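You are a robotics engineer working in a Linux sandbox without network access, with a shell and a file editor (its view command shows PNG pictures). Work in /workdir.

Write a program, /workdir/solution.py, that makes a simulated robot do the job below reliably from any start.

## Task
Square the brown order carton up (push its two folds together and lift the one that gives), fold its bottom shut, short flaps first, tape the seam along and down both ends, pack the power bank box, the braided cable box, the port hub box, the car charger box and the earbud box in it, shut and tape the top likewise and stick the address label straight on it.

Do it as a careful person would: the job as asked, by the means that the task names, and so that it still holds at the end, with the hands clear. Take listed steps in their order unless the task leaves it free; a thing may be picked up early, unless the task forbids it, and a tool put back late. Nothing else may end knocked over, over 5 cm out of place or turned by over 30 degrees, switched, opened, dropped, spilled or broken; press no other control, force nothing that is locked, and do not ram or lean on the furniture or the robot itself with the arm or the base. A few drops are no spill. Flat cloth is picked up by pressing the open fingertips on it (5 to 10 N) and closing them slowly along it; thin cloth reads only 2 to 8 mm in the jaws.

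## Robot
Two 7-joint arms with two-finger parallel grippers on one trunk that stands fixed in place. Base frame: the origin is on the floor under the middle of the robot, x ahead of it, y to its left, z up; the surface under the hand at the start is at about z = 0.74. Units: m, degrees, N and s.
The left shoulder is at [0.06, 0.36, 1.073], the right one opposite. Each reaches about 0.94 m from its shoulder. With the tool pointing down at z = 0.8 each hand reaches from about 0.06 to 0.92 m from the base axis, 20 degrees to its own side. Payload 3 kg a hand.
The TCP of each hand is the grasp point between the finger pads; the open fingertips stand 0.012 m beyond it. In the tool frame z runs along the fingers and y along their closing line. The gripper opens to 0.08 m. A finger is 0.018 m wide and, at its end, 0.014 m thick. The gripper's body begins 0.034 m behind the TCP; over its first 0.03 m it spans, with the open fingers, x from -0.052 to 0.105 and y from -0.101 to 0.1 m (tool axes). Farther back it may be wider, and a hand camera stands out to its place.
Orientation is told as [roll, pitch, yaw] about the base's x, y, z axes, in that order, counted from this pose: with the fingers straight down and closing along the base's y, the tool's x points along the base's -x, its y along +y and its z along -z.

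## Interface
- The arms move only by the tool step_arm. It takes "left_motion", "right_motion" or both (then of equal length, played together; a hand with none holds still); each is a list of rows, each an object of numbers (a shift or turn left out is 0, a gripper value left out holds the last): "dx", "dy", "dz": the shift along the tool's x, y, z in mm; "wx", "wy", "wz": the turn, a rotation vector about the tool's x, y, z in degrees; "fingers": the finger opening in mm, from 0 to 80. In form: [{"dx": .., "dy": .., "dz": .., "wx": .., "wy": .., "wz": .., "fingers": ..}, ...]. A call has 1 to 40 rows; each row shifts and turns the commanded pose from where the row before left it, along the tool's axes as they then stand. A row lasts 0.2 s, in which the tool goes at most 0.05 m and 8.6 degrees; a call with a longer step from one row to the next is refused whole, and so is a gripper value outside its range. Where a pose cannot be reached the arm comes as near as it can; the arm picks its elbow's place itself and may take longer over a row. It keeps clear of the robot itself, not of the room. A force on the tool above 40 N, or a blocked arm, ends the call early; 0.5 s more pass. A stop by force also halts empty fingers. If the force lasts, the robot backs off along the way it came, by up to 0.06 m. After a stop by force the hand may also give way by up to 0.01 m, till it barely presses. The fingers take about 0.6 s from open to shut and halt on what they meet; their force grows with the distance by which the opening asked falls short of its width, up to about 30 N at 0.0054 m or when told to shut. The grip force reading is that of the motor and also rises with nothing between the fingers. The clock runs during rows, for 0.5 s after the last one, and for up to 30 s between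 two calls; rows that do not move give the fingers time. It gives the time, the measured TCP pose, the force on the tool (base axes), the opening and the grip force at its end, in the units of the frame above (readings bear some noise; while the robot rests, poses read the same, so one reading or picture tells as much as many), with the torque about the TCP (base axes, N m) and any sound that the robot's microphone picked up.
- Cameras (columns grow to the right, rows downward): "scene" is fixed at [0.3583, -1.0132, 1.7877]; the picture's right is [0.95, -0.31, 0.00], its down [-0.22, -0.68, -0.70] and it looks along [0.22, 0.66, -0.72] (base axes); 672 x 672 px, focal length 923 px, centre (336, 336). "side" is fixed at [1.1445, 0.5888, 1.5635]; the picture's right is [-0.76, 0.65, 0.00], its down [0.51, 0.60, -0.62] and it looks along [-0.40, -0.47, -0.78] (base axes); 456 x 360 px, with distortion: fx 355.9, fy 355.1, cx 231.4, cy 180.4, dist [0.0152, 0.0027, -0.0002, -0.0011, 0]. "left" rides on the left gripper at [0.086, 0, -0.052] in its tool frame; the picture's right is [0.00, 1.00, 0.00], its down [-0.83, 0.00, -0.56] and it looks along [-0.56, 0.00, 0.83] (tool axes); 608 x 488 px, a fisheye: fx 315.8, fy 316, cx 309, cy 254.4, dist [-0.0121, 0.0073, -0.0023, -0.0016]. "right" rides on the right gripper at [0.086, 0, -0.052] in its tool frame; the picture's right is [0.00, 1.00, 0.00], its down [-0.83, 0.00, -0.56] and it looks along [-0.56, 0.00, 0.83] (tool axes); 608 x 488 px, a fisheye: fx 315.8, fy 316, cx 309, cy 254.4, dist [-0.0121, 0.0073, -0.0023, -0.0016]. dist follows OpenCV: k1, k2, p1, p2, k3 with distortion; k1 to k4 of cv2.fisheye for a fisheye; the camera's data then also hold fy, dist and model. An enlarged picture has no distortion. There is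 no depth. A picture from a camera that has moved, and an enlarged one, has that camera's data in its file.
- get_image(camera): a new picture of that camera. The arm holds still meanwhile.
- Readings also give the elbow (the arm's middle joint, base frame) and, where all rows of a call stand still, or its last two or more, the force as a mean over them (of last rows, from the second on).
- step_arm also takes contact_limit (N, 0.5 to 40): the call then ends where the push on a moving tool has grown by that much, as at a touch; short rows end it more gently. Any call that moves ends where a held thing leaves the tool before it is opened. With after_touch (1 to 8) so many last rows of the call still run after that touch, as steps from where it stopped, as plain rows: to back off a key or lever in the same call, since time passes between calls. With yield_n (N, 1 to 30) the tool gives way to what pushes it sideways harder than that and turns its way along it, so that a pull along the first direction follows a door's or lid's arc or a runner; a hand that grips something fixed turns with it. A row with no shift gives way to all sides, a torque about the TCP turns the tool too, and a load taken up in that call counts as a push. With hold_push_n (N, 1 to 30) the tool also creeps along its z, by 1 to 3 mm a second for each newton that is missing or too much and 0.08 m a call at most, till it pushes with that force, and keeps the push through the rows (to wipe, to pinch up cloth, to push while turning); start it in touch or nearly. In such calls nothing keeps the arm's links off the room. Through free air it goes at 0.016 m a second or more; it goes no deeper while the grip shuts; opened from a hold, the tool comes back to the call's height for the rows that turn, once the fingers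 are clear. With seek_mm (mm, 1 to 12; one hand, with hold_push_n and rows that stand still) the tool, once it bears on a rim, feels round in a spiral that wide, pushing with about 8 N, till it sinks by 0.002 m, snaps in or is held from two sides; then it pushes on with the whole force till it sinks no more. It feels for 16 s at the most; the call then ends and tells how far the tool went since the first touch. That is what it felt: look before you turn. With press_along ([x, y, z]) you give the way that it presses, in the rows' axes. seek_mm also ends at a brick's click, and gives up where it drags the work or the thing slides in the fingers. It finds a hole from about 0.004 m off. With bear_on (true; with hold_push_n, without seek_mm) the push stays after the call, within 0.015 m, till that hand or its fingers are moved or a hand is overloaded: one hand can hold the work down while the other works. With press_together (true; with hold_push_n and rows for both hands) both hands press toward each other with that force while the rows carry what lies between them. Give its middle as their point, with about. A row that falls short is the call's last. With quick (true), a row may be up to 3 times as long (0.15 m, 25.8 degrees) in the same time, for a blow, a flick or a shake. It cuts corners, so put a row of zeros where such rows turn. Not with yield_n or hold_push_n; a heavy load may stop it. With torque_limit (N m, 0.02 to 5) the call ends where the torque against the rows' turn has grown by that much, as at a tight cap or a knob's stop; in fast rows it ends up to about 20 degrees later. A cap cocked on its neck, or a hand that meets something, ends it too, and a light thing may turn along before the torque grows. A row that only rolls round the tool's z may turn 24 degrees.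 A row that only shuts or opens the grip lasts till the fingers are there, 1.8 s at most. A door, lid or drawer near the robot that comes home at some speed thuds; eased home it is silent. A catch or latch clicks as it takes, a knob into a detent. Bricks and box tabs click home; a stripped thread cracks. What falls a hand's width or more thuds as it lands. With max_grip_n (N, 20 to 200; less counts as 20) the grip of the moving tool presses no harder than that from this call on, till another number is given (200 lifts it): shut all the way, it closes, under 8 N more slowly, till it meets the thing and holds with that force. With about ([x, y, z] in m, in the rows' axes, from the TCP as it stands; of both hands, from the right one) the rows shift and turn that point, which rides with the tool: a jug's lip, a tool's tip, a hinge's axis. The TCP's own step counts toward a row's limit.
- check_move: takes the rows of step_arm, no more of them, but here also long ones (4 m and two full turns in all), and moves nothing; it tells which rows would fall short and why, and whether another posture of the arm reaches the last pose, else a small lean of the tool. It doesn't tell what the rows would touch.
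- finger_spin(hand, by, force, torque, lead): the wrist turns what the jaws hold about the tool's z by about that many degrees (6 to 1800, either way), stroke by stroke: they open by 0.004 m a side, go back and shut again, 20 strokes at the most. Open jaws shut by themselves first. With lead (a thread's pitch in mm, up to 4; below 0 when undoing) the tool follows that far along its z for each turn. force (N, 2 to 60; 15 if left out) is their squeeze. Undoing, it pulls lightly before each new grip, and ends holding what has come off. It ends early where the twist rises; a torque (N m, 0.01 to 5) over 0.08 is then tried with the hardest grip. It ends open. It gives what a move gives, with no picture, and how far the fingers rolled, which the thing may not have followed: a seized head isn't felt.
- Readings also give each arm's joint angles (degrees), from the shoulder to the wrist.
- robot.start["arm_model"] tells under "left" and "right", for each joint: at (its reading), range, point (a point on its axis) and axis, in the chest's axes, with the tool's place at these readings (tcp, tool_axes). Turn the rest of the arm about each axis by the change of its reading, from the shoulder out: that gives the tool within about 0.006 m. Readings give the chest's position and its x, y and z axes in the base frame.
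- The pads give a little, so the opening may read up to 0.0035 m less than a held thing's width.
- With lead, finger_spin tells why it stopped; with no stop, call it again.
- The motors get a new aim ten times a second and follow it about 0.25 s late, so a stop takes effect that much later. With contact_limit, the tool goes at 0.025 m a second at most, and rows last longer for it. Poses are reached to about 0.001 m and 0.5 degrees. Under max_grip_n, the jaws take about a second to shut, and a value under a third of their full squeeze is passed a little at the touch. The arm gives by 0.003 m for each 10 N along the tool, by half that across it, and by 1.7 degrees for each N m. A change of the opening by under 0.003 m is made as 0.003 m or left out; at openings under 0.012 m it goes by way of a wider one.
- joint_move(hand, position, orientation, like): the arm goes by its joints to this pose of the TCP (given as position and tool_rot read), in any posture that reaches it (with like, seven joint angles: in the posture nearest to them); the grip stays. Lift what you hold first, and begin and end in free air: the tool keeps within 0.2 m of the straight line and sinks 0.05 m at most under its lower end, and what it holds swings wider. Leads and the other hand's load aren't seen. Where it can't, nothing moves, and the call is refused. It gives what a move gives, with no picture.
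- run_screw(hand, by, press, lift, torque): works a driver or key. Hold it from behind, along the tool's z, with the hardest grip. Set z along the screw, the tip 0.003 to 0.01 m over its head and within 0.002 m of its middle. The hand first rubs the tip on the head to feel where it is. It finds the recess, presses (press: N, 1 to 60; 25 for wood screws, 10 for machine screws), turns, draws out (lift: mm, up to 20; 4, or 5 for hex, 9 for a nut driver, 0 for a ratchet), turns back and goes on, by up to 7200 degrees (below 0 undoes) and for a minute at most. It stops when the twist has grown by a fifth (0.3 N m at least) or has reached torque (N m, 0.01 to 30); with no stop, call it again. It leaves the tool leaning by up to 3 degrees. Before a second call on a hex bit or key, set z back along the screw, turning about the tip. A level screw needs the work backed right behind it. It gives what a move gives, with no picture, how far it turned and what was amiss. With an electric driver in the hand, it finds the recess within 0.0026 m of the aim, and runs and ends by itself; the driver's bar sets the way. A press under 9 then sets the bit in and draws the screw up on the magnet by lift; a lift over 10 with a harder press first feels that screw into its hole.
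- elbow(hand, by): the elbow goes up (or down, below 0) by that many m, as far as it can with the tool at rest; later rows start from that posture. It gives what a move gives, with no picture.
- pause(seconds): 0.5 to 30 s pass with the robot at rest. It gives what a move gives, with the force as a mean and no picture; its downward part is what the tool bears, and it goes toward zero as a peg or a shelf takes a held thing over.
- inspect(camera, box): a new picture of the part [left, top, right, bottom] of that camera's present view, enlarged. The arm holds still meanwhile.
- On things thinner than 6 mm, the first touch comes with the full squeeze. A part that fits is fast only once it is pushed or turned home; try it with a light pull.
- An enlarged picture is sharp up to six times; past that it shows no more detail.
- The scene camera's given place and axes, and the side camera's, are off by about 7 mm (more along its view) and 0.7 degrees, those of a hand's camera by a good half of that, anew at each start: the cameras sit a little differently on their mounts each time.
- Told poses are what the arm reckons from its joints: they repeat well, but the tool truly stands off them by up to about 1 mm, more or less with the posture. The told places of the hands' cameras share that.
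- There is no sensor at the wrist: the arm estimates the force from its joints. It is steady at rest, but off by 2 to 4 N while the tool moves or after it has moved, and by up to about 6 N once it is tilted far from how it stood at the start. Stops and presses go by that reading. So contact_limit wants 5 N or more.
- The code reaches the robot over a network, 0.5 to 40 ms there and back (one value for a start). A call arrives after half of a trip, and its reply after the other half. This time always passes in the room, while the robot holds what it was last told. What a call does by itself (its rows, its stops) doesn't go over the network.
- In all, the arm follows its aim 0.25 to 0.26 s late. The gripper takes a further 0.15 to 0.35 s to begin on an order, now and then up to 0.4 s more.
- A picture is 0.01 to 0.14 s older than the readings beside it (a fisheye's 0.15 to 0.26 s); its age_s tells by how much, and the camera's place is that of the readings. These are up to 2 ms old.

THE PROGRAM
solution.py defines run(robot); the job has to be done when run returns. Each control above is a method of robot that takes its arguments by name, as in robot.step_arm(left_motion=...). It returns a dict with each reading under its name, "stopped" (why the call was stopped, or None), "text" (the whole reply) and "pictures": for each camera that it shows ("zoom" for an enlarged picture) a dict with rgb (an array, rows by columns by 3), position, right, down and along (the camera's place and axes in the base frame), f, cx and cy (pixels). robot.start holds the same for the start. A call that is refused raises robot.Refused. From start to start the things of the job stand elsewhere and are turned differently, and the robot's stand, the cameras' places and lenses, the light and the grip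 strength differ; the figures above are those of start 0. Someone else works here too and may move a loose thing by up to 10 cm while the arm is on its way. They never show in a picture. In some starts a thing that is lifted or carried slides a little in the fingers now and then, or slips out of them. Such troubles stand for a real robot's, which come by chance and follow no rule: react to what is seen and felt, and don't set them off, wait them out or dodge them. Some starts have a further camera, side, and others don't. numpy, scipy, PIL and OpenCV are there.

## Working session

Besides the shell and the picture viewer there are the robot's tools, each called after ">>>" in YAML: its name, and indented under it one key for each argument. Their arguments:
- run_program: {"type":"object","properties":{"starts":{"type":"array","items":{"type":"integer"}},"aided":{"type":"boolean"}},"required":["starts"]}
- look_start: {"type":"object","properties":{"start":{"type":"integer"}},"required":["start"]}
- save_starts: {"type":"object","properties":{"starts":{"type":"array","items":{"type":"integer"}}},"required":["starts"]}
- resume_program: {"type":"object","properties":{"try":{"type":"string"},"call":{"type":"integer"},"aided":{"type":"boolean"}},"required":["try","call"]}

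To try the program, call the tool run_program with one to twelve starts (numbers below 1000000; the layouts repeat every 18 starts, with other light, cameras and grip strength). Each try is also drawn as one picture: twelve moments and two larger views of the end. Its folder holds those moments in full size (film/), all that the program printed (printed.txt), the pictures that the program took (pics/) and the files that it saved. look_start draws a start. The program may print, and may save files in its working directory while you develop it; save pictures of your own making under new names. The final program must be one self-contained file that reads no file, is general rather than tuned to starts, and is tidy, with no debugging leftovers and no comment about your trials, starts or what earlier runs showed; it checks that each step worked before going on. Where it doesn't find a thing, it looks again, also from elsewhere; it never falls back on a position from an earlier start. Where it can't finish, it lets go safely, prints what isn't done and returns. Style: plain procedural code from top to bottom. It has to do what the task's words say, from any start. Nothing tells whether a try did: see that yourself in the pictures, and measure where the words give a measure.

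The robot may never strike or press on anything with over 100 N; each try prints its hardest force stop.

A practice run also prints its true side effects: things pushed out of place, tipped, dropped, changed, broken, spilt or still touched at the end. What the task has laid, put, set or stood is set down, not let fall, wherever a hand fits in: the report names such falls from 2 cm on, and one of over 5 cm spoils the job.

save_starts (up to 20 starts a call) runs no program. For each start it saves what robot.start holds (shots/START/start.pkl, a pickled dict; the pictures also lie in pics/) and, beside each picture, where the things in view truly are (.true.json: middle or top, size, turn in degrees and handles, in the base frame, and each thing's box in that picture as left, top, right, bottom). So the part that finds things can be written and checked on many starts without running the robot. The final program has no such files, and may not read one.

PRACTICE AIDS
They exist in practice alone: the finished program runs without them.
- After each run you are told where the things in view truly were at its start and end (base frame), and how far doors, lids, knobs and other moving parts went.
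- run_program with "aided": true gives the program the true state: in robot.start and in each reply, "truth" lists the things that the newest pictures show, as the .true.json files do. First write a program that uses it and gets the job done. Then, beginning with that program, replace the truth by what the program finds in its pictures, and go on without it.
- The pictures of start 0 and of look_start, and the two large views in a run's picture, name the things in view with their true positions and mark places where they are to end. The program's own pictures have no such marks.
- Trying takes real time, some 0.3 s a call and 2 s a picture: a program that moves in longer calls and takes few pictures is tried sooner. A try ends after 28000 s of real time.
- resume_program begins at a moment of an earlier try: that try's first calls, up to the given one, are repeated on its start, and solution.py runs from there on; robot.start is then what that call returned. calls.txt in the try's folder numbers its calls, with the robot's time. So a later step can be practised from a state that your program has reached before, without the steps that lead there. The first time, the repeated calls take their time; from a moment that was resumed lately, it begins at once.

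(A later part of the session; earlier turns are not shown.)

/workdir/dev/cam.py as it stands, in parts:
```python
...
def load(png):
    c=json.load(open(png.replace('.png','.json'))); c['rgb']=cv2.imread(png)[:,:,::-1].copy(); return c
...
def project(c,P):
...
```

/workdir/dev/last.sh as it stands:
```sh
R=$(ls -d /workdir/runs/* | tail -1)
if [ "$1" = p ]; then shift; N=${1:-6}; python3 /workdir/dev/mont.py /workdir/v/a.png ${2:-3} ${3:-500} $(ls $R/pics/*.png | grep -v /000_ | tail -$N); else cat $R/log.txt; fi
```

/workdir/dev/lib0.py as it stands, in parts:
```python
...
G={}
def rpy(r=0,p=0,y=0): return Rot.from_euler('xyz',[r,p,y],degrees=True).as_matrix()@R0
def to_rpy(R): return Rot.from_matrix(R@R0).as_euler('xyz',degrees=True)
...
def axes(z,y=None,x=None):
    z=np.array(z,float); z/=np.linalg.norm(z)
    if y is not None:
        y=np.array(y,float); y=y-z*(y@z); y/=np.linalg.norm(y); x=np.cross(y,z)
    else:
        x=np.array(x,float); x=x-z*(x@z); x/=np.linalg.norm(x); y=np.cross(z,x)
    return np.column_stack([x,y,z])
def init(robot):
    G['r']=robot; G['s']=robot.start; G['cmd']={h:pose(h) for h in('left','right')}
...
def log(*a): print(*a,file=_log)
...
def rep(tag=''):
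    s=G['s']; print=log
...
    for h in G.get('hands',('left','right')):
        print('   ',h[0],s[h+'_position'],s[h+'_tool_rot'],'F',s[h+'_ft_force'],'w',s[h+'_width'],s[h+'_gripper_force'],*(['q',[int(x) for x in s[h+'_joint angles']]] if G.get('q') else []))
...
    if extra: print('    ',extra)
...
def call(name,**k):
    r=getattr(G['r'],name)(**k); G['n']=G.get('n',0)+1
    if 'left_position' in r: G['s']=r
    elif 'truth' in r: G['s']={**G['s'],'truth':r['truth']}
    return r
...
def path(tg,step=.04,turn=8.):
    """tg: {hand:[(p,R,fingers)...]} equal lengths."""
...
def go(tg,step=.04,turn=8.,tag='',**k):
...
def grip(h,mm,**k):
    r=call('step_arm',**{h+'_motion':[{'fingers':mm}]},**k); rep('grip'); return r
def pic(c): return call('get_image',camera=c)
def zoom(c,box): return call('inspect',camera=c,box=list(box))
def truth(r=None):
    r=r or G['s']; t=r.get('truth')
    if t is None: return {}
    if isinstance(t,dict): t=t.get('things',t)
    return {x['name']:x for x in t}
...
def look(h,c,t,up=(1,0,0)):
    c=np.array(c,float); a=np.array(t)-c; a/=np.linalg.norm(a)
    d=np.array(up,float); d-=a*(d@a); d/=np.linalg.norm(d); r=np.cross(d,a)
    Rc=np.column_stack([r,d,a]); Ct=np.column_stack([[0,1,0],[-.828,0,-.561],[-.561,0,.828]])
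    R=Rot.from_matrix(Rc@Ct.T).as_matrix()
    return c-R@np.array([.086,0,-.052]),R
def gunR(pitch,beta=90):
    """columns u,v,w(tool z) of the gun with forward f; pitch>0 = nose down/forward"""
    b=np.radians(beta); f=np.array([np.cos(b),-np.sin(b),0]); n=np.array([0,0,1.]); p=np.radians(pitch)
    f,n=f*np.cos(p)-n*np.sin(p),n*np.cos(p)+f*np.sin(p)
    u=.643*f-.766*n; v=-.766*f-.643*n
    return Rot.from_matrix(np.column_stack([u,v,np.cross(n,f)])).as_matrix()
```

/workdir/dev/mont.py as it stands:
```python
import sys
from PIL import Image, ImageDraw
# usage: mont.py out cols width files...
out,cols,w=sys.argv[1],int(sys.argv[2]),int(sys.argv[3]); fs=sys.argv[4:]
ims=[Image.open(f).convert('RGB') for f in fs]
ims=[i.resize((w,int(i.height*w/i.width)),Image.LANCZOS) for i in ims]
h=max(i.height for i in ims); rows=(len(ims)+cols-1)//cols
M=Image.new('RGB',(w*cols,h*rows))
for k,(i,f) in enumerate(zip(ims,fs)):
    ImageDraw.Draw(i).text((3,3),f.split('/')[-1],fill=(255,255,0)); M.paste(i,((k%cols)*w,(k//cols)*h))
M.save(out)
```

View /workdir/v/a.png

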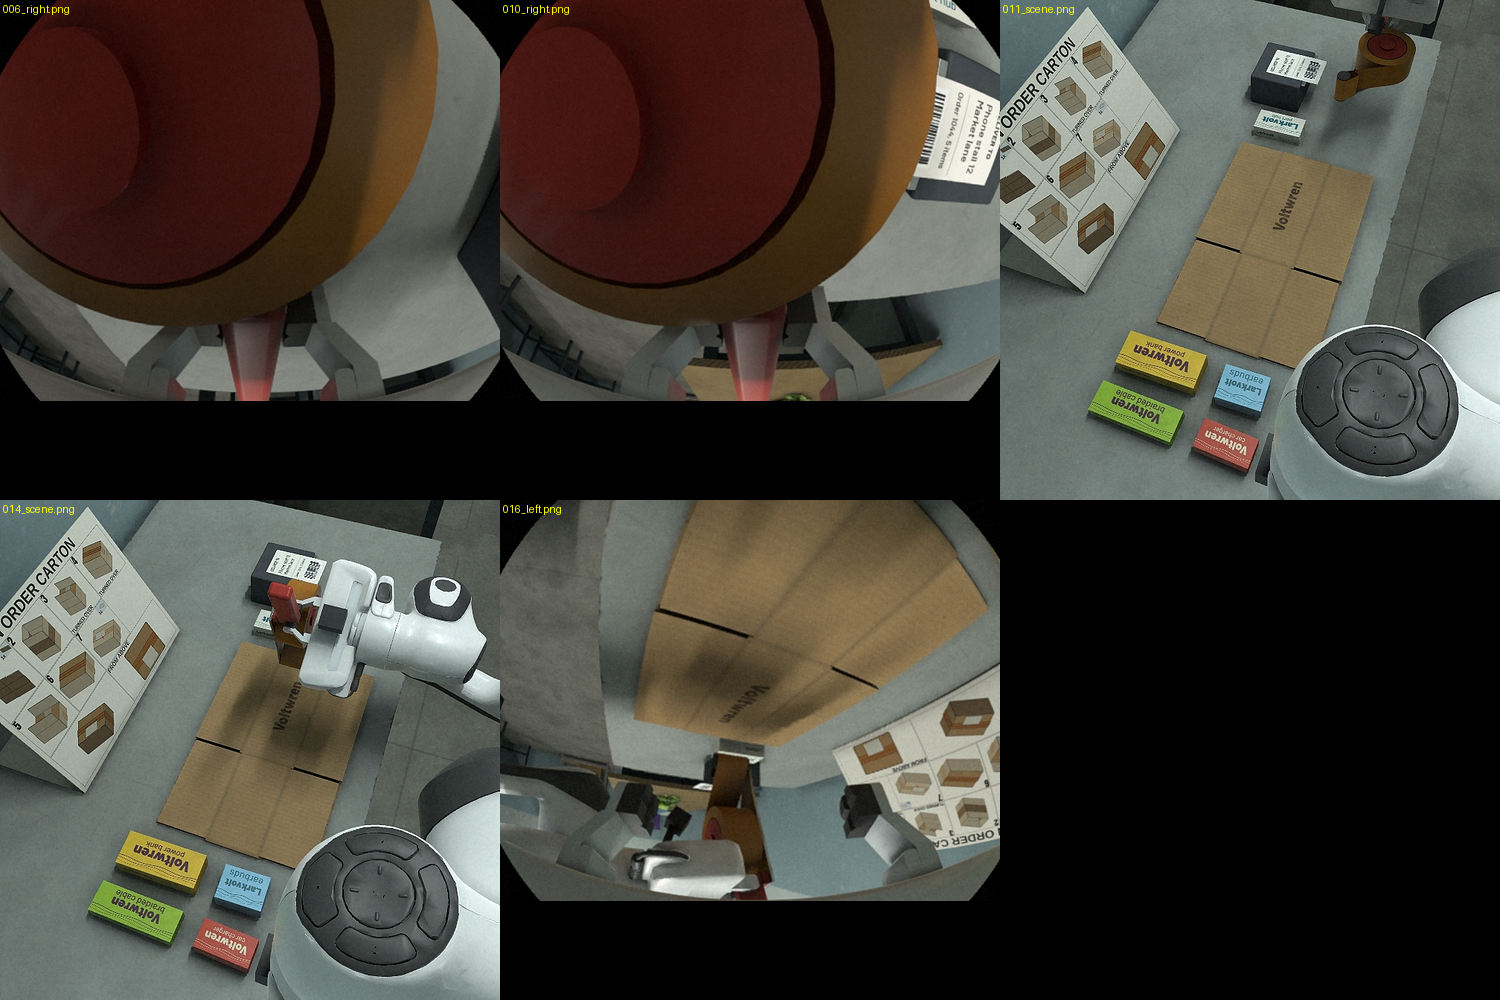

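```bash
cd /workdir; cat > dev/kin.py <<'E'
import numpy as np, pickle
from scipy.spatial.transform import Rotation as Rot
ST=pickle.load(open('/workdir/shots/11/start.pkl','rb'))
CH=np.array(ST['chest position'])
def rodr(a,t):
    K=np.array([[0,-a[2],a[1]],[a[2],0,-a[0]],[-a[1],a[0],0]]); return np.eye(3)+np.sin(t)*K+(1-np.cos(t))*K@K
ARM={h:{k:np.array(v,float) for k,v in m.items()} for h,m in ST['arm_model'].items()}
for m in ARM.values(): m['axis']/=np.linalg.norm(m['axis'],axis=1)[:,None]
def fk(h,q):
    m=ARM[h]; R=np.eye(3); t=np.zeros(3); P=[];A=[]
    for i in range(7):
        P.append(R@m['point'][i]+t+CH); A.append(R@m['axis'][i])
        S=rodr(m['axis'][i],np.radians(q[i]-m['at'][i])); t=t+R@(m['point'][i]-S@m['point'][i]); R=R@S
    return R@m['tcp']+t+CH, R@m['tool_axes'].T, np.array(P), np.array(A)
def ik(h,p,R,q0,it=60,center=.0,margin=3):
    m=ARM[h]; lo,hi=m['range'].T; q=np.array(q0,float)
    for k in range(it):
        x,S,P,A=fk(h,q); e=np.r_[p-x,.3*Rot.from_matrix(R@S.T).as_rotvec()]
        J=np.r_[np.cross(A,x-P).T,.3*A.T]
        free=np.ones(7,bool)
        for _ in range(3):
            Jf=J*free; Ji=Jf.T@np.linalg.inv(Jf@Jf.T+1e-4*np.eye(6)); d=Ji@e
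            if center and k<it-10:
                z=-center*((2*q-lo-hi)/(hi-lo))**3*free; d=d+z-Ji@(Jf@z)
            n=q+np.degrees(d); bad=free&(((n<lo+margin)&(d<0)&(q<=lo+margin+1e-6))|((n>hi-margin)&(d>0)&(q>=hi-margin-1e-6)))
            if not bad.any(): break
            free&=~bad
        d*=min(1,.4/(abs(d).max()+1e-9)); q=np.clip(q+np.degrees(d),lo+margin,hi-margin)
        if np.linalg.norm(e)<2e-4 and not(center and k<it-10): break
    return q,np.linalg.norm(e)
def sols(h,p,R,n=20,seed=0):
    lo,hi=ARM[h]['range'].T; rg=np.random.default_rng(seed); out=[]
    for _ in range(n):
        q0=lo+(hi-lo)*(.15+.7*rg.random(7)); q0[0]*=.5; q0[2]*=.5; q0[1]=abs(q0[1])*.5
        q,e=ik(h,p,R,q0,60,.3)
        if e<1e-3 and all(abs(q-o).max()>25 for o in out): out.append(q)
    return sorted(out,key=lambda q:-np.minimum(q-lo,hi-q).min())
E
python3 - <<'E'
import sys; sys.path.insert(0,'dev')
from kin import *; from cam import *
exec(open('dev/lib0.py').read())
c=load('runs/012_start11/pics/006_right.png')
k=608/500
print(c['position'])
pts=np.array([(437,50),(425,140),(390,210),(330,280),(260,315),(170,325),(80,300),(5,255)])*k
P=onz(c,pts,.794)[:,:2]; A=np.c_[2*P,np.ones(len(P))]; s=np.linalg.lstsq(A,(P**2).sum(1),rcond=None)[0]; print('roll',s[:2],np.sqrt(s[2]+s[:2]@s[:2]))
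RO=np.array([.181,.032,0])
for sgn in (1,-1):
  for beta,ctr in ((90,(.72,0)),(45,(.70,0)),(0,(.68,-.05))):
    f=np.array([np.cos(np.radians(beta)),-np.sin(np.radians(beta)),0]); ctr=np.array([*ctr,0])
    print('cam sign',sgn,'beta',beta)
    for nm,s,z,pt in (('start lo',.145,.79,55),('start hi',.145,.88,55),('mid',0,.86,30),('end',-.145,.77,-20),('end hi',-.145,.94,-20)):
        R=gunR(pt,beta); p=ctr+f*s+[0,0,z]-R@RO; R=R@np.diag([sgn,sgn,1])
        print('  ',nm,p,[[int(x) for x in q] for q in sols('right',p,R,10)][:3])
E
```

```text
[0.661, -0.3661, 0.8314]
roll [ 0.6305 -0.3731] 0.0611118534690767
cam sign 1 beta 90
   start lo [ 0.72   -0.2227  0.9566] [[77, 49, -62, 121, -153, 45, -138]]
   start hi [ 0.72   -0.2227  1.0466] [[80, 34, -69, 122, -159, 39, -148], [45, 15, -32, 124, -159, 47, -170]]
   mid [ 0.72   -0.      1.0438] [[92, 67, -79, 97, -117, 12, -184], [87, 77, -66, 102, 57, -26, 11], [-19, 47, 63, 110, -153, 72, 114]]
   end [0.72   0.2858 0.8882] []
   end hi [0.72   0.2858 1.0582] [[59, 79, -40, 24, -58, 44, 41], [39, 96, 111, 21, 159, 60, 27]]
cam sign 1 beta 45
   start lo [ 0.8575 -0.1575  0.9566] [[-7, 49, 21, 84, 123, 45, -138]]
   start hi [ 0.8575 -0.1575  1.0466] [[-23, 48, 45, 84, 111, 30, -137], [0, 38, 12, 87, 124, 44, -128], [-40, 94, 87, 92, -21, -8, -58]]
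   mid [ 0.7    -0.      1.0438] [[30, 22, -4, 112, 154, 47, -170]]
   end [0.4979 0.2021 0.8882] [[119, 80, -68, 109, -150, 40, -188], [-14, 86, 69, 114, 161, 57, 54]]
   end hi [0.4979 0.2021 1.0582] []
cam sign 1 beta 0
   start lo [ 0.9027 -0.05    0.9566] []
   start hi [ 0.9027 -0.05    1.0466] []
   mid [ 0.68   -0.05    1.0438] [[4, 30, 7, 103, 94, 79, -143], [-33, 44, 55, 103, 71, 56, -141], [133, -70, -100, 107, 38, 36, -126]]
   end [ 0.3942 -0.05    0.8882] [[108, -96, -113, 155, 19, 5, -193], [116, 96, -57, 155, -154, 132, -159], [-85, -56, 115, 154, 143, 128, -206]]
   end hi [ 0.3942 -0.05    1.0582] [[120, -72, -108, 142, -114, -26, -41], [106, -93, -100, 162, -33, 1, -127], [-14, -14, 33, 157, 109, 85, -204]]
cam sign -1 beta 90
   start lo [ 0.72   -0.2227  0.9566] [[58, 32, -43, 124, -156, 53, 23]]
   start hi [ 0.72   -0.2227  1.0466] [[48, 15, -34, 124, -159, 47, 9], [9, 12, 4, 125, -160, 50, 1]]
   mid [ 0.72   -0.      1.0438] [[42, 26, -8, 106, -133, 50, -39], [92, 88, -79, 109, 30, -20, -130], [90, 96, -87, 83, 161, -7, 104]]
   end [0.72   0.2858 0.8882] []
   end hi [0.72   0.2858 1.0582] [[58, 78, -34, 24, -64, 45, -137], [39, 96, 111, 22, 159, 60, -152]]
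cam sign -1 beta 45
   start lo [ 0.8575 -0.1575  0.9566] [[-22, 57, 44, 82, 112, 34, 34]]
   start hi [ 0.8575 -0.1575  1.0466] [[-21, 46, 41, 84, 113, 32, 43], [-22, 81, 57, 50, -116, -30, -114]]
   mid [ 0.7    -0.      1.0438] [[-12, 29, 42, 109, 151, 39, -7], [25, 22, 1, 112, 153, 46, 8]]
   end [0.4979 0.2021 0.8882] [[94, 47, -40, 113, -159, 55, -41], [-14, 86, 69, 114, 161, 57, -125]]
   end hi [0.4979 0.2021 1.0582] []
cam sign -1 beta 0
   start lo [ 0.9027 -0.05    0.9566] []
   start hi [ 0.9027 -0.05    1.0466] []
   mid [ 0.68   -0.05    1.0438] [[7, 29, 3, 103, 96, 81, 36], [-23, 37, 41, 103, 80, 65, 36]]
   end [ 0.3942 -0.05    0.8882] [[-28, 29, 44, 148, 98, 68, -54], [29, 21, -11, 149, 109, 90, -49], [-63, -96, 122, 155, -154, 132, 20]]
   end hi [ 0.3942 -0.05    1.0582] [[60, -15, -39, 156, 102, 70, -28], [26, -11, -6, 156, 105, 77, -27], [0, -12, 19, 157, 108, 82, -25]]
```

```bash
cd /workdir; cat >> dev/lib0.py <<'E'
def jmove(h,p,R,like=None):
    k={} if like is None else {'like':[float(x) for x in like]}
    r=call('joint_move',hand=h,position=[float(x) for x in p],orientation=[float(x) for x in to_rpy(R)],**k); G['cmd'][h]=(np.array(p,float),R); rep('jm'); return r
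def zoomat(c,P,half=.1):
    import sys; sys.path.insert(0,'/workdir/dev'); import cam
    k=G.setdefault('cams',{}).get(c) or G['r'].start['pictures'].get(c)
    if c in('left','right') or k is None: k=pic(c)['pictures'][c]
    G['cams'][c]=k
    u,v=cam.project(k,P); d=k['f']*half/np.linalg.norm(np.array(P)-k['position']); H,W=k['rgb'].shape[:2]
    return zoom(c,[int(max(0,u-d)),int(max(0,v-d)),int(min(W,u+d)),int(min(H,v+d))])
E
cat > dev/e1.py <<'E'
RO=np.array([.186,.032,0]); FL=np.diag([-1,-1,1.])
def gun(roller,pitch):
    R=gunR(pitch,45); return (np.array(roller)-R@RO,R@FL)
def run(robot):
    init(robot); G['q']=1; G['hands']=['right']
    u=np.array([np.cos(np.radians(92)),np.sin(np.radians(92)),0]); R=axes([0,0,-1],x=-u)
    h=np.array([.667,-.509,.769])+u*.05
    go({'left':([.55,.45,1.1],rpy()),'right':[(h+[0,0,.1],R,45)]})
    go({'right':(h+[0,0,.03],R)},step=.02)
    go({'right':(h,R)},step=.005,contact_limit=8)
    grip('right',0)
    go({'right':(h+[0,0,.2],R)},step=.025)
    f=np.array([.707,-.707,0]); S=np.array([.80,-.10,.7665])
    jmove('right',*gun(S+[0,0,.06],10),like=[-10,35,30,100,130,40,10])
    pic('scene');log(truth().get('red tape gun'))
    go({'left':look('left',[.80,.17,.87],[.76,-.06,.77],(0,0,1))})
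    zoomat('left',S+[0,0,.06],.06)
    go({'right':gun(S+[0,0,.01],10)},step=.02)
    go({'right':gun(S+[0,0,-.02],10)},step=.002,contact_limit=6)
    zoomat('left',S,.06)
E
cat dev/lib0.py dev/e1.py > solution.py
```

```text
(no output)
```

>>> run_program:
  starts: [11]
  aided: true

```text
start 11: the program ran to its end; ended at 23 s after 14 calls; force stops 0; side effects: order gun is still touched; picture: runs/013_start11/film.png
truly, at the start (base frame, m): brown order carton middle [0.73, 0.09, 0.742], turned -90.0 degrees; power bank box middle [0.825, 0.285, 0.758], turned 1.0 degrees; brown order carton inside top [0.685, 0.09, 0.833], turned -90.0 degrees; braided cable box middle [0.83, 0.372, 0.753], turned -1.0 degrees; port hub box middle [0.81, -0.28, 0.754], turned 1.0 degrees; car charger box middle [0.68, 0.372, 0.758], turned -2.0 degrees; earbud box middle [0.685, 0.285, 0.759], turned 2.0 degrees; address label middle [0.815, -0.405, 0.815], turned -90.0 degrees; brown order carton left bottom flap middle [0.638, 0.13, 0.749], turned to 0.0 degrees (shut 90.0, open 0.0); brown order carton back bottom flap middle [0.634, -0.09, 0.752], turned to 0.0 degrees (shut 90.0, open 0.0); brown order carton right bottom flap middle [0.638, -0.13, 0.745], turned to -0.0 degrees (shut 90.0, open 0.0); brown order carton front bottom flap middle [0.634, 0.09, 0.742], turned to 0.0 degrees (shut 90.0, open 0.0); brown order carton back wall middle [0.73, -0.09, 0.752], turned to 178.0 degrees (shut 90.0, open 0.0); brown order carton left wall middle [0.73, 0.13, 0.749], turned to 2.0 degrees (shut 90.0, open 0.0); brown order carton back top flap middle [0.826, -0.09, 0.752], turned to 0.0 degrees (shut 90.0, open 0.0); red tape gun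 middle [0.646, -0.416, 0.769], turned 92.0 degrees
truly, at the end (base frame, m): brown order carton middle [0.73, 0.09, 0.746], turned -90.0 degrees; power bank box middle [0.825, 0.285, 0.758], turned 1.0 degrees; brown order carton inside top [0.685, 0.087, 0.838], turned -90.0 degrees; braided cable box middle [0.83, 0.372, 0.753], turned -1.0 degrees; port hub box middle [0.81, -0.28, 0.754], turned 1.0 degrees; car charger box middle [0.68, 0.372, 0.758], turned -2.0 degrees; earbud box middle [0.685, 0.285, 0.759], turned 2.0 degrees; address label middle [0.815, -0.405, 0.815], turned -90.0 degrees; red tape gun middle [0.788, -0.072, 0.911], turned -44.0 degrees; brown order carton front top flap middle [0.826, 0.09, 0.746], turned to 0.0 degrees (shut 90.0, open 0.0); brown order carton left top flap middle [0.822, 0.13, 0.755], turned to 0.0 degrees (shut 90.0, open 0.0); brown order carton left wall middle [0.73, 0.13, 0.755], turned to 2.0 degrees (shut 90.0, open 0.0); brown order carton back wall middle [0.73, -0.09, 0.75], turned to 178.0 degrees (shut 90.0, open 0.0); brown order carton left bottom flap middle [0.638, 0.13, 0.755], turned to 0.0 degrees (shut 90.0, open 0.0); brown order carton front bottom flap middle [0.634, 0.09, 0.746], turned to -0.0 degrees (shut 90.0, open 0.0); brown order carton back top flap middle [0.826, -0.09, 0.75], turned to 0.3 degrees (shut 90.0, open 0.0)
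truly, parts that move: brown order carton left bottom flap turns from 90 (shut) to 0 (open) degrees: 0 at the start, 0 to 0 on the way, 0 at the end; brown order carton back bottom flap turns from 90 (shut) to 0 (open) degrees: 0 at the start, 0 to 0 on the way, 0 at the end; brown order carton right bottom flap turns from 90 (shut) to 0 (open) degrees: -0 at the start, -0 to -0 on the way, -0 at the end; brown order carton front bottom flap turns from 90 (shut) to 0 (open) degrees: 0 at the start, 0 to 0 on the way, -0 at the end; brown order carton back wall turns from 90 (shut) to 0 (open) degrees: 178 at the start, 178 to 178 on the way, 178 at the end; brown order carton left wall turns from 90 (shut) to 0 (open) degrees: 2 at the start, 2 to 2 on the way, 2 at the end; brown order carton back top flap turns from 90 (shut) to 0 (open) degrees: 0 at the start, 0 to 0.3 on the way, 0.3 at the end; brown order carton front top flap turns from 90 (shut) to 0 (open) degrees: 0 at the start, 0 to 0 on the way, 0 at the end
```

```bash
cd /workdir; sh dev/last.sh | sed 's/[bflr][BTW]=[-0-9.]* //g; s/C=.*//'; sh dev/last.sh p 5
```

```text
#1 [] t=3.1 stop=None 
    r [0.6647, -0.4596, 0.8686] [0.2, 0.1, 92.0] F [-0.2, -2.6, 2.3] w 0.045 0.1 q [-7, 26, -2, 113, 1, 40, -102]
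#2 [] t=4.4 stop=None 
    r [0.665, -0.4596, 0.7999] [0.1, 0.2, 91.9] F [-1.1, 0.8, -0.6] w 0.045 0.0 q [-7, 34, -1, 112, 1, 32, -102]
#3 [] t=6.1 stop=stopped in row 6 (right hand): the force on the tool changed by as much as was asked; the  
    r [0.665, -0.4599, 0.7792] [0.0, 0.1, 91.9] F [-3.1, -1.0, 0.9] w 0.045 0.0 q [-8, 37, -1, 111, 1, 30, -102]
#4 [grip] t=7.7 stop=None 
    r [0.6648, -0.4599, 0.7791] [0.0, 0.1, 91.9] F [-2.2, -1.0, 0.0] w 0.022 25.8 q [-8, 37, -1, 111, 1, 30, -102]
#5 [] t=9.8 stop=None 
    r [0.6646, -0.4586, 0.969] [-0.1, 0.6, 91.9] F [-0.5, -0.4, -3.0] w 0.022 26.1 q [-8, 17, 0, 111, 0, 51, -100]
#6 [jm] t=16.1 stop=None 
    r [0.7541, -0.0537, 1.003] [89.8, 59.9, -45.2] F [0.0, -1.5, -2.2] w 0.022 26.0 q [9, 30, 11, 105, 144, 48, -11]
{'name': 'red tape gun', 'centre': [0.787, -0.072, 0.974], 'size': [0.307, 0.125, 0.058], 'yaw': -44.0, 'tilt': 90, 'foot_top_z': [0.81, 1.138], 'handles': [[0.743, -0.029, 1.046]]}
#8 [] t=19.4 stop=None 
    r [0.7542, -0.054, 1.0033] [89.8, 60.0, -45.2] F [-0.7, -1.5, -2.3] w 0.022 26.2 q [9, 30, 11, 105, 144, 48, -11]
#11 [] t=20.6 stop=None 
    r [0.7541, -0.0539, 0.9539] [89.9, 60.0, -45.0] F [-2.7, -0.4, -3.8] w 0.022 26.0 q [8, 36, 11, 104, 145, 52, -14]
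#12 [] t=23.1 stop=stopped in row 10 (right hand): the force on the tool changed by as much as was asked; the 
    r [0.7542, -0.0535, 0.9401] [90.3, 59.4, -44.7] F [-1.9, -1.3, -2.1] w 0.022 25.8 q [9, 37, 11, 104, 145, 53, -15]
```

View /workdir/v/a.png

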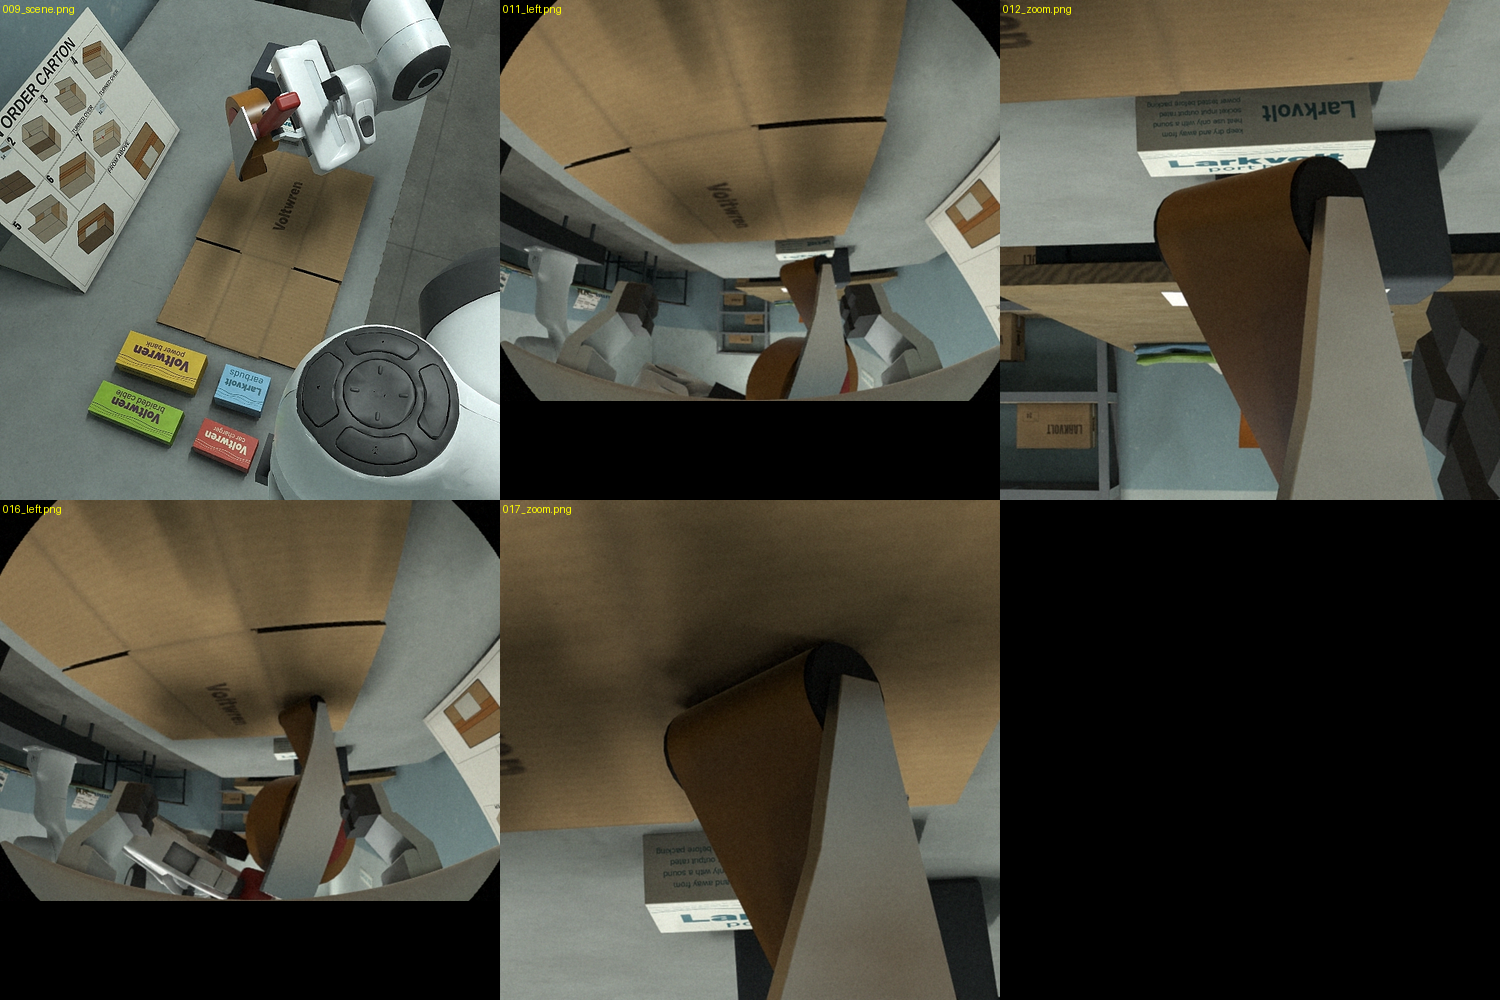

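```bash
cd /workdir; ls; ls dev; cat dev/lib0.py; cat dev/e1.py; ls runs
```

```text
dev
pics
runs
shots
solution.py
start0
v
__pycache__
cam.py
e1.py
kin.py
last.sh
lib0.py
mont.py
import numpy as np, cv2, json, pickle
from scipy.spatial.transform import Rotation as Rot, Slerp
R0=np.diag([-1.,1,-1])
np.set_printoptions(precision=4,suppress=True,linewidth=200)
G={}
def rpy(r=0,p=0,y=0): return Rot.from_euler('xyz',[r,p,y],degrees=True).as_matrix()@R0
def to_rpy(R): return Rot.from_matrix(R@R0).as_euler('xyz',degrees=True)
def rot(ax,deg):
    ax=np.array(ax,float); return Rot.from_rotvec(ax/np.linalg.norm(ax)*np.radians(deg)).as_matrix()
def axes(z,y=None,x=None):
    z=np.array(z,float); z/=np.linalg.norm(z)
    if y is not None:
        y=np.array(y,float); y=y-z*(y@z); y/=np.linalg.norm(y); x=np.cross(y,z)
    else:
        x=np.array(x,float); x=x-z*(x@z); x/=np.linalg.norm(x); y=np.cross(z,x)
    return np.column_stack([x,y,z])
def init(robot):
    G['r']=robot; G['s']=robot.start; G['cmd']={h:pose(h) for h in('left','right')}
def pose(h):
    s=G['s']; return np.array(s[h+'_position']),rpy(*s[h+'_tool_rot'])
_log=open('log.txt','a',buffering=1) if __name__!='__main__' else None
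def log(*a): print(*a,file=_log)
def ang(r=None):
    T=truth(r); o={}
    for n,t in T.items():
        if 'now' in t: o[''.join(w[0] for w in n.split()[3:]).replace('w','W') if 'wall' in n else n.split()[3][0]+n.split()[4][0].upper()]=t['now']
    c=T.get('brown order carton')
    return ' '.join(f'{k}={v}' for k,v in sorted(o.items()))+(f" C={c['centre']} y{c['yaw']} t{c['tilt']}" if c else '')
def rep(tag=''):
    s=G['s']; print=log
    print(f"#{G.get('n',0)} [{tag}] t={s['t']} stop={str(s['stopped'])[:90]}",ang())
    for h in G.get('hands',('left','right')):
        print('   ',h[0],s[h+'_position'],s[h+'_tool_rot'],'F',s[h+'_ft_force'],'w',s[h+'_width'],s[h+'_gripper_force'],*(['q',[int(x) for x in s[h+'_joint angles']]] if G.get('q') else []))
    extra=[l for l in s['text'].split('\n') if not l.startswith(('left_','right_','t:','chest')) and 'joints allow' not in l and not l.startswith('stopped in')]
    if extra: print('    ',extra)
def _old():
    s=G['s']
    print(f"[{tag}] t={s['t']} stop={s['stopped']}")
    for h in('left','right'):
        print('   ',h[0],s[h+'_position'],s[h+'_tool_rot'],'F',s[h+'_ft_force'],'M',s[h+'_moment'],'w',s[h+'_width'],s[h+'_gripper_force'],'q',s[h+'_joint angles'])
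    extra=[l for l in s['text'].split('\n') if not l.startswith(('left_','right_','t:','chest'))]
    if extra: print('    ',extra)
def call(name,**k):
    r=getattr(G['r'],name)(**k); G['n']=G.get('n',0)+1
    if 'left_position' in r: G['s']=r
    elif 'truth' in r: G['s']={**G['s'],'truth':r['truth']}
    return r
def row(p0,Ra,p1,Rb):
    d=Ra.T@(p1-p0)*1000; w=np.degrees(Rot.from_matrix(Ra.T@Rb).as_rotvec())
    return dict(dx=float(d[0]),dy=float(d[1]),dz=float(d[2]),wx=float(w[0]),wy=float(w[1]),wz=float(w[2]))
def path(tg,step=.04,turn=8.):
    """tg: {hand:[(p,R,fingers)...]} equal lengths."""
    cur={h:G['cmd'][h] for h in tg}; rows={h:[] for h in tg}
    for i in range(len(next(iter(tg.values())))):
        n=1; nx={}
        for h in tg:
            w=tg[h][i]; p=cur[h][0] if w[0] is None else np.array(w[0],float); R=cur[h][1] if w[1] is None else w[1]
            nx[h]=(p,R)
            n=max(n,int(np.ceil(np.linalg.norm(p-cur[h][0])/step-1e-6)),int(np.ceil(np.degrees(Rot.from_matrix(cur[h][1].T@R).magnitude())/turn-1e-6)))
        for h in tg:
            p0,Ra=cur[h]; p1,Rb=nx[h]; rv=Rot.from_matrix(Ra.T@Rb).as_rotvec(); w=tg[h][i]
            pp,RR=p0,Ra
            for k in range(1,n+1):
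                q=p0+(p1-p0)*k/n; S=Ra@Rot.from_rotvec(rv*k/n).as_matrix()
                r=row(pp,RR,q,S)
                if len(w)>2 and w[2] is not None: r['fingers']=float(w[2])
                rows[h].append(r); pp,RR=q,S
            cur[h]=nx[h]
    return rows,cur
def go(tg,step=.04,turn=8.,tag='',**k):
    tg={h:(v if isinstance(v,list) else [v]) for h,v in tg.items()}
    rows,end=path(tg,step,turn); n=len(next(iter(rows.values())))
    for i in range(0,n,40):
        r=call('step_arm',**{h+'_motion':rows[h][i:i+40] for h in rows},**k)
        if r['stopped']: break
    for h in tg: G['cmd'][h]=pose(h) if (r['stopped'] or 'out of reach' in r['text'] or 'hold_push_n' in k or 'yield_n' in k) else end[h]
    if r['stopped']:
        for h in('left','right'): G['cmd'][h]=pose(h)
    rep(tag); return r
def grip(h,mm,**k):
    r=call('step_arm',**{h+'_motion':[{'fingers':mm}]},**k); rep('grip'); return r
def pic(c): return call('get_image',camera=c)
def zoom(c,box): return call('inspect',camera=c,box=list(box))
def truth(r=None):
    r=r or G['s']; t=r.get('truth')
    if t is None: return {}
    if isinstance(t,dict): t=t.get('things',t)
    return {x['name']:x for x in t}
def ptruth(r=None,only='carton'):
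    for n,t in truth(r).items():
        if only in n:
            print('     T',n.replace('brown order carton','C'),{k:v for k,v in t.items() if k not in('name','box','moves','shut_open','handles')})
def look(h,c,t,up=(1,0,0)):
    c=np.array(c,float); a=np.array(t)-c; a/=np.linalg.norm(a)
    d=np.array(up,float); d-=a*(d@a); d/=np.linalg.norm(d); r=np.cross(d,a)
    Rc=np.column_stack([r,d,a]); Ct=np.column_stack([[0,1,0],[-.828,0,-.561],[-.561,0,.828]])
    R=Rot.from_matrix(Rc@Ct.T).as_matrix()
    return c-R@np.array([.086,0,-.052]),R
def gunR(pitch,beta=90):
    """columns u,v,w(tool z) of the gun with forward f; pitch>0 = nose down/forward"""
    b=np.radians(beta); f=np.array([np.cos(b),-np.sin(b),0]); n=np.array([0,0,1.]); p=np.radians(pitch)
    f,n=f*np.cos(p)-n*np.sin(p),n*np.cos(p)+f*np.sin(p)
    u=.643*f-.766*n; v=-.766*f-.643*n
    return Rot.from_matrix(np.column_stack([u,v,np.cross(n,f)])).as_matrix()
def jmove(h,p,R,like=None):
    k={} if like is None else {'like':[float(x) for x in like]}
    r=call('joint_move',hand=h,position=[float(x) for x in p],orientation=[float(x) for x in to_rpy(R)],**k); G['cmd'][h]=(np.array(p,float),R); rep('jm'); return r
def zoomat(c,P,half=.1):
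    import sys; sys.path.insert(0,'/workdir/dev'); import cam
    k=G.setdefault('cams',{}).get(c) or G['r'].start['pictures'].get(c)
    if c in('left','right') or k is None: k=pic(c)['pictures'][c]
    G['cams'][c]=k
    u,v=cam.project(k,P); d=k['f']*half/np.linalg.norm(np.array(P)-k['position']); H,W=k['rgb'].shape[:2]
    return zoom(c,[int(max(0,u-d)),int(max(0,v-d)),int(min(W,u+d)),int(min(H,v+d))])
RO=np.array([.186,.032,0]); FL=np.diag([-1,-1,1.])
def gun(roller,pitch):
    R=gunR(pitch,45); return (np.array(roller)-R@RO,R@FL)
def run(robot):
    init(robot); G['q']=1; G['hands']=['right']
    u=np.array([np.cos(np.radians(92)),np.sin(np.radians(92)),0]); R=axes([0,0,-1],x=-u)
    h=np.array([.667,-.509,.769])+u*.05
    go({'left':([.55,.45,1.1],rpy()),'right':[(h+[0,0,.1],R,45)]})
    go({'right':(h+[0,0,.03],R)},step=.02)
    go({'right':(h,R)},step=.005,contact_limit=8)
    grip('right',0)
    go({'right':(h+[0,0,.2],R)},step=.025)
    f=np.array([.707,-.707,0]); S=np.array([.80,-.10,.7665])
    jmove('right',*gun(S+[0,0,.06],10),like=[-10,35,30,100,130,40,10])
    pic('scene');log(truth().get('red tape gun'))
    go({'left':look('left',[.80,.17,.87],[.76,-.06,.77],(0,0,1))})
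    zoomat('left',S+[0,0,.06],.06)
    go({'right':gun(S+[0,0,.01],10)},step=.02)
    go({'right':gun(S+[0,0,-.02],10)},step=.002,contact_limit=6)
    zoomat('left',S,.06)
002_start11
003_start11
004_start11
005_start11
006_start11
007_start11
008_start11
009_start11
010_start11
011_start11
012_start11
013_start11
```

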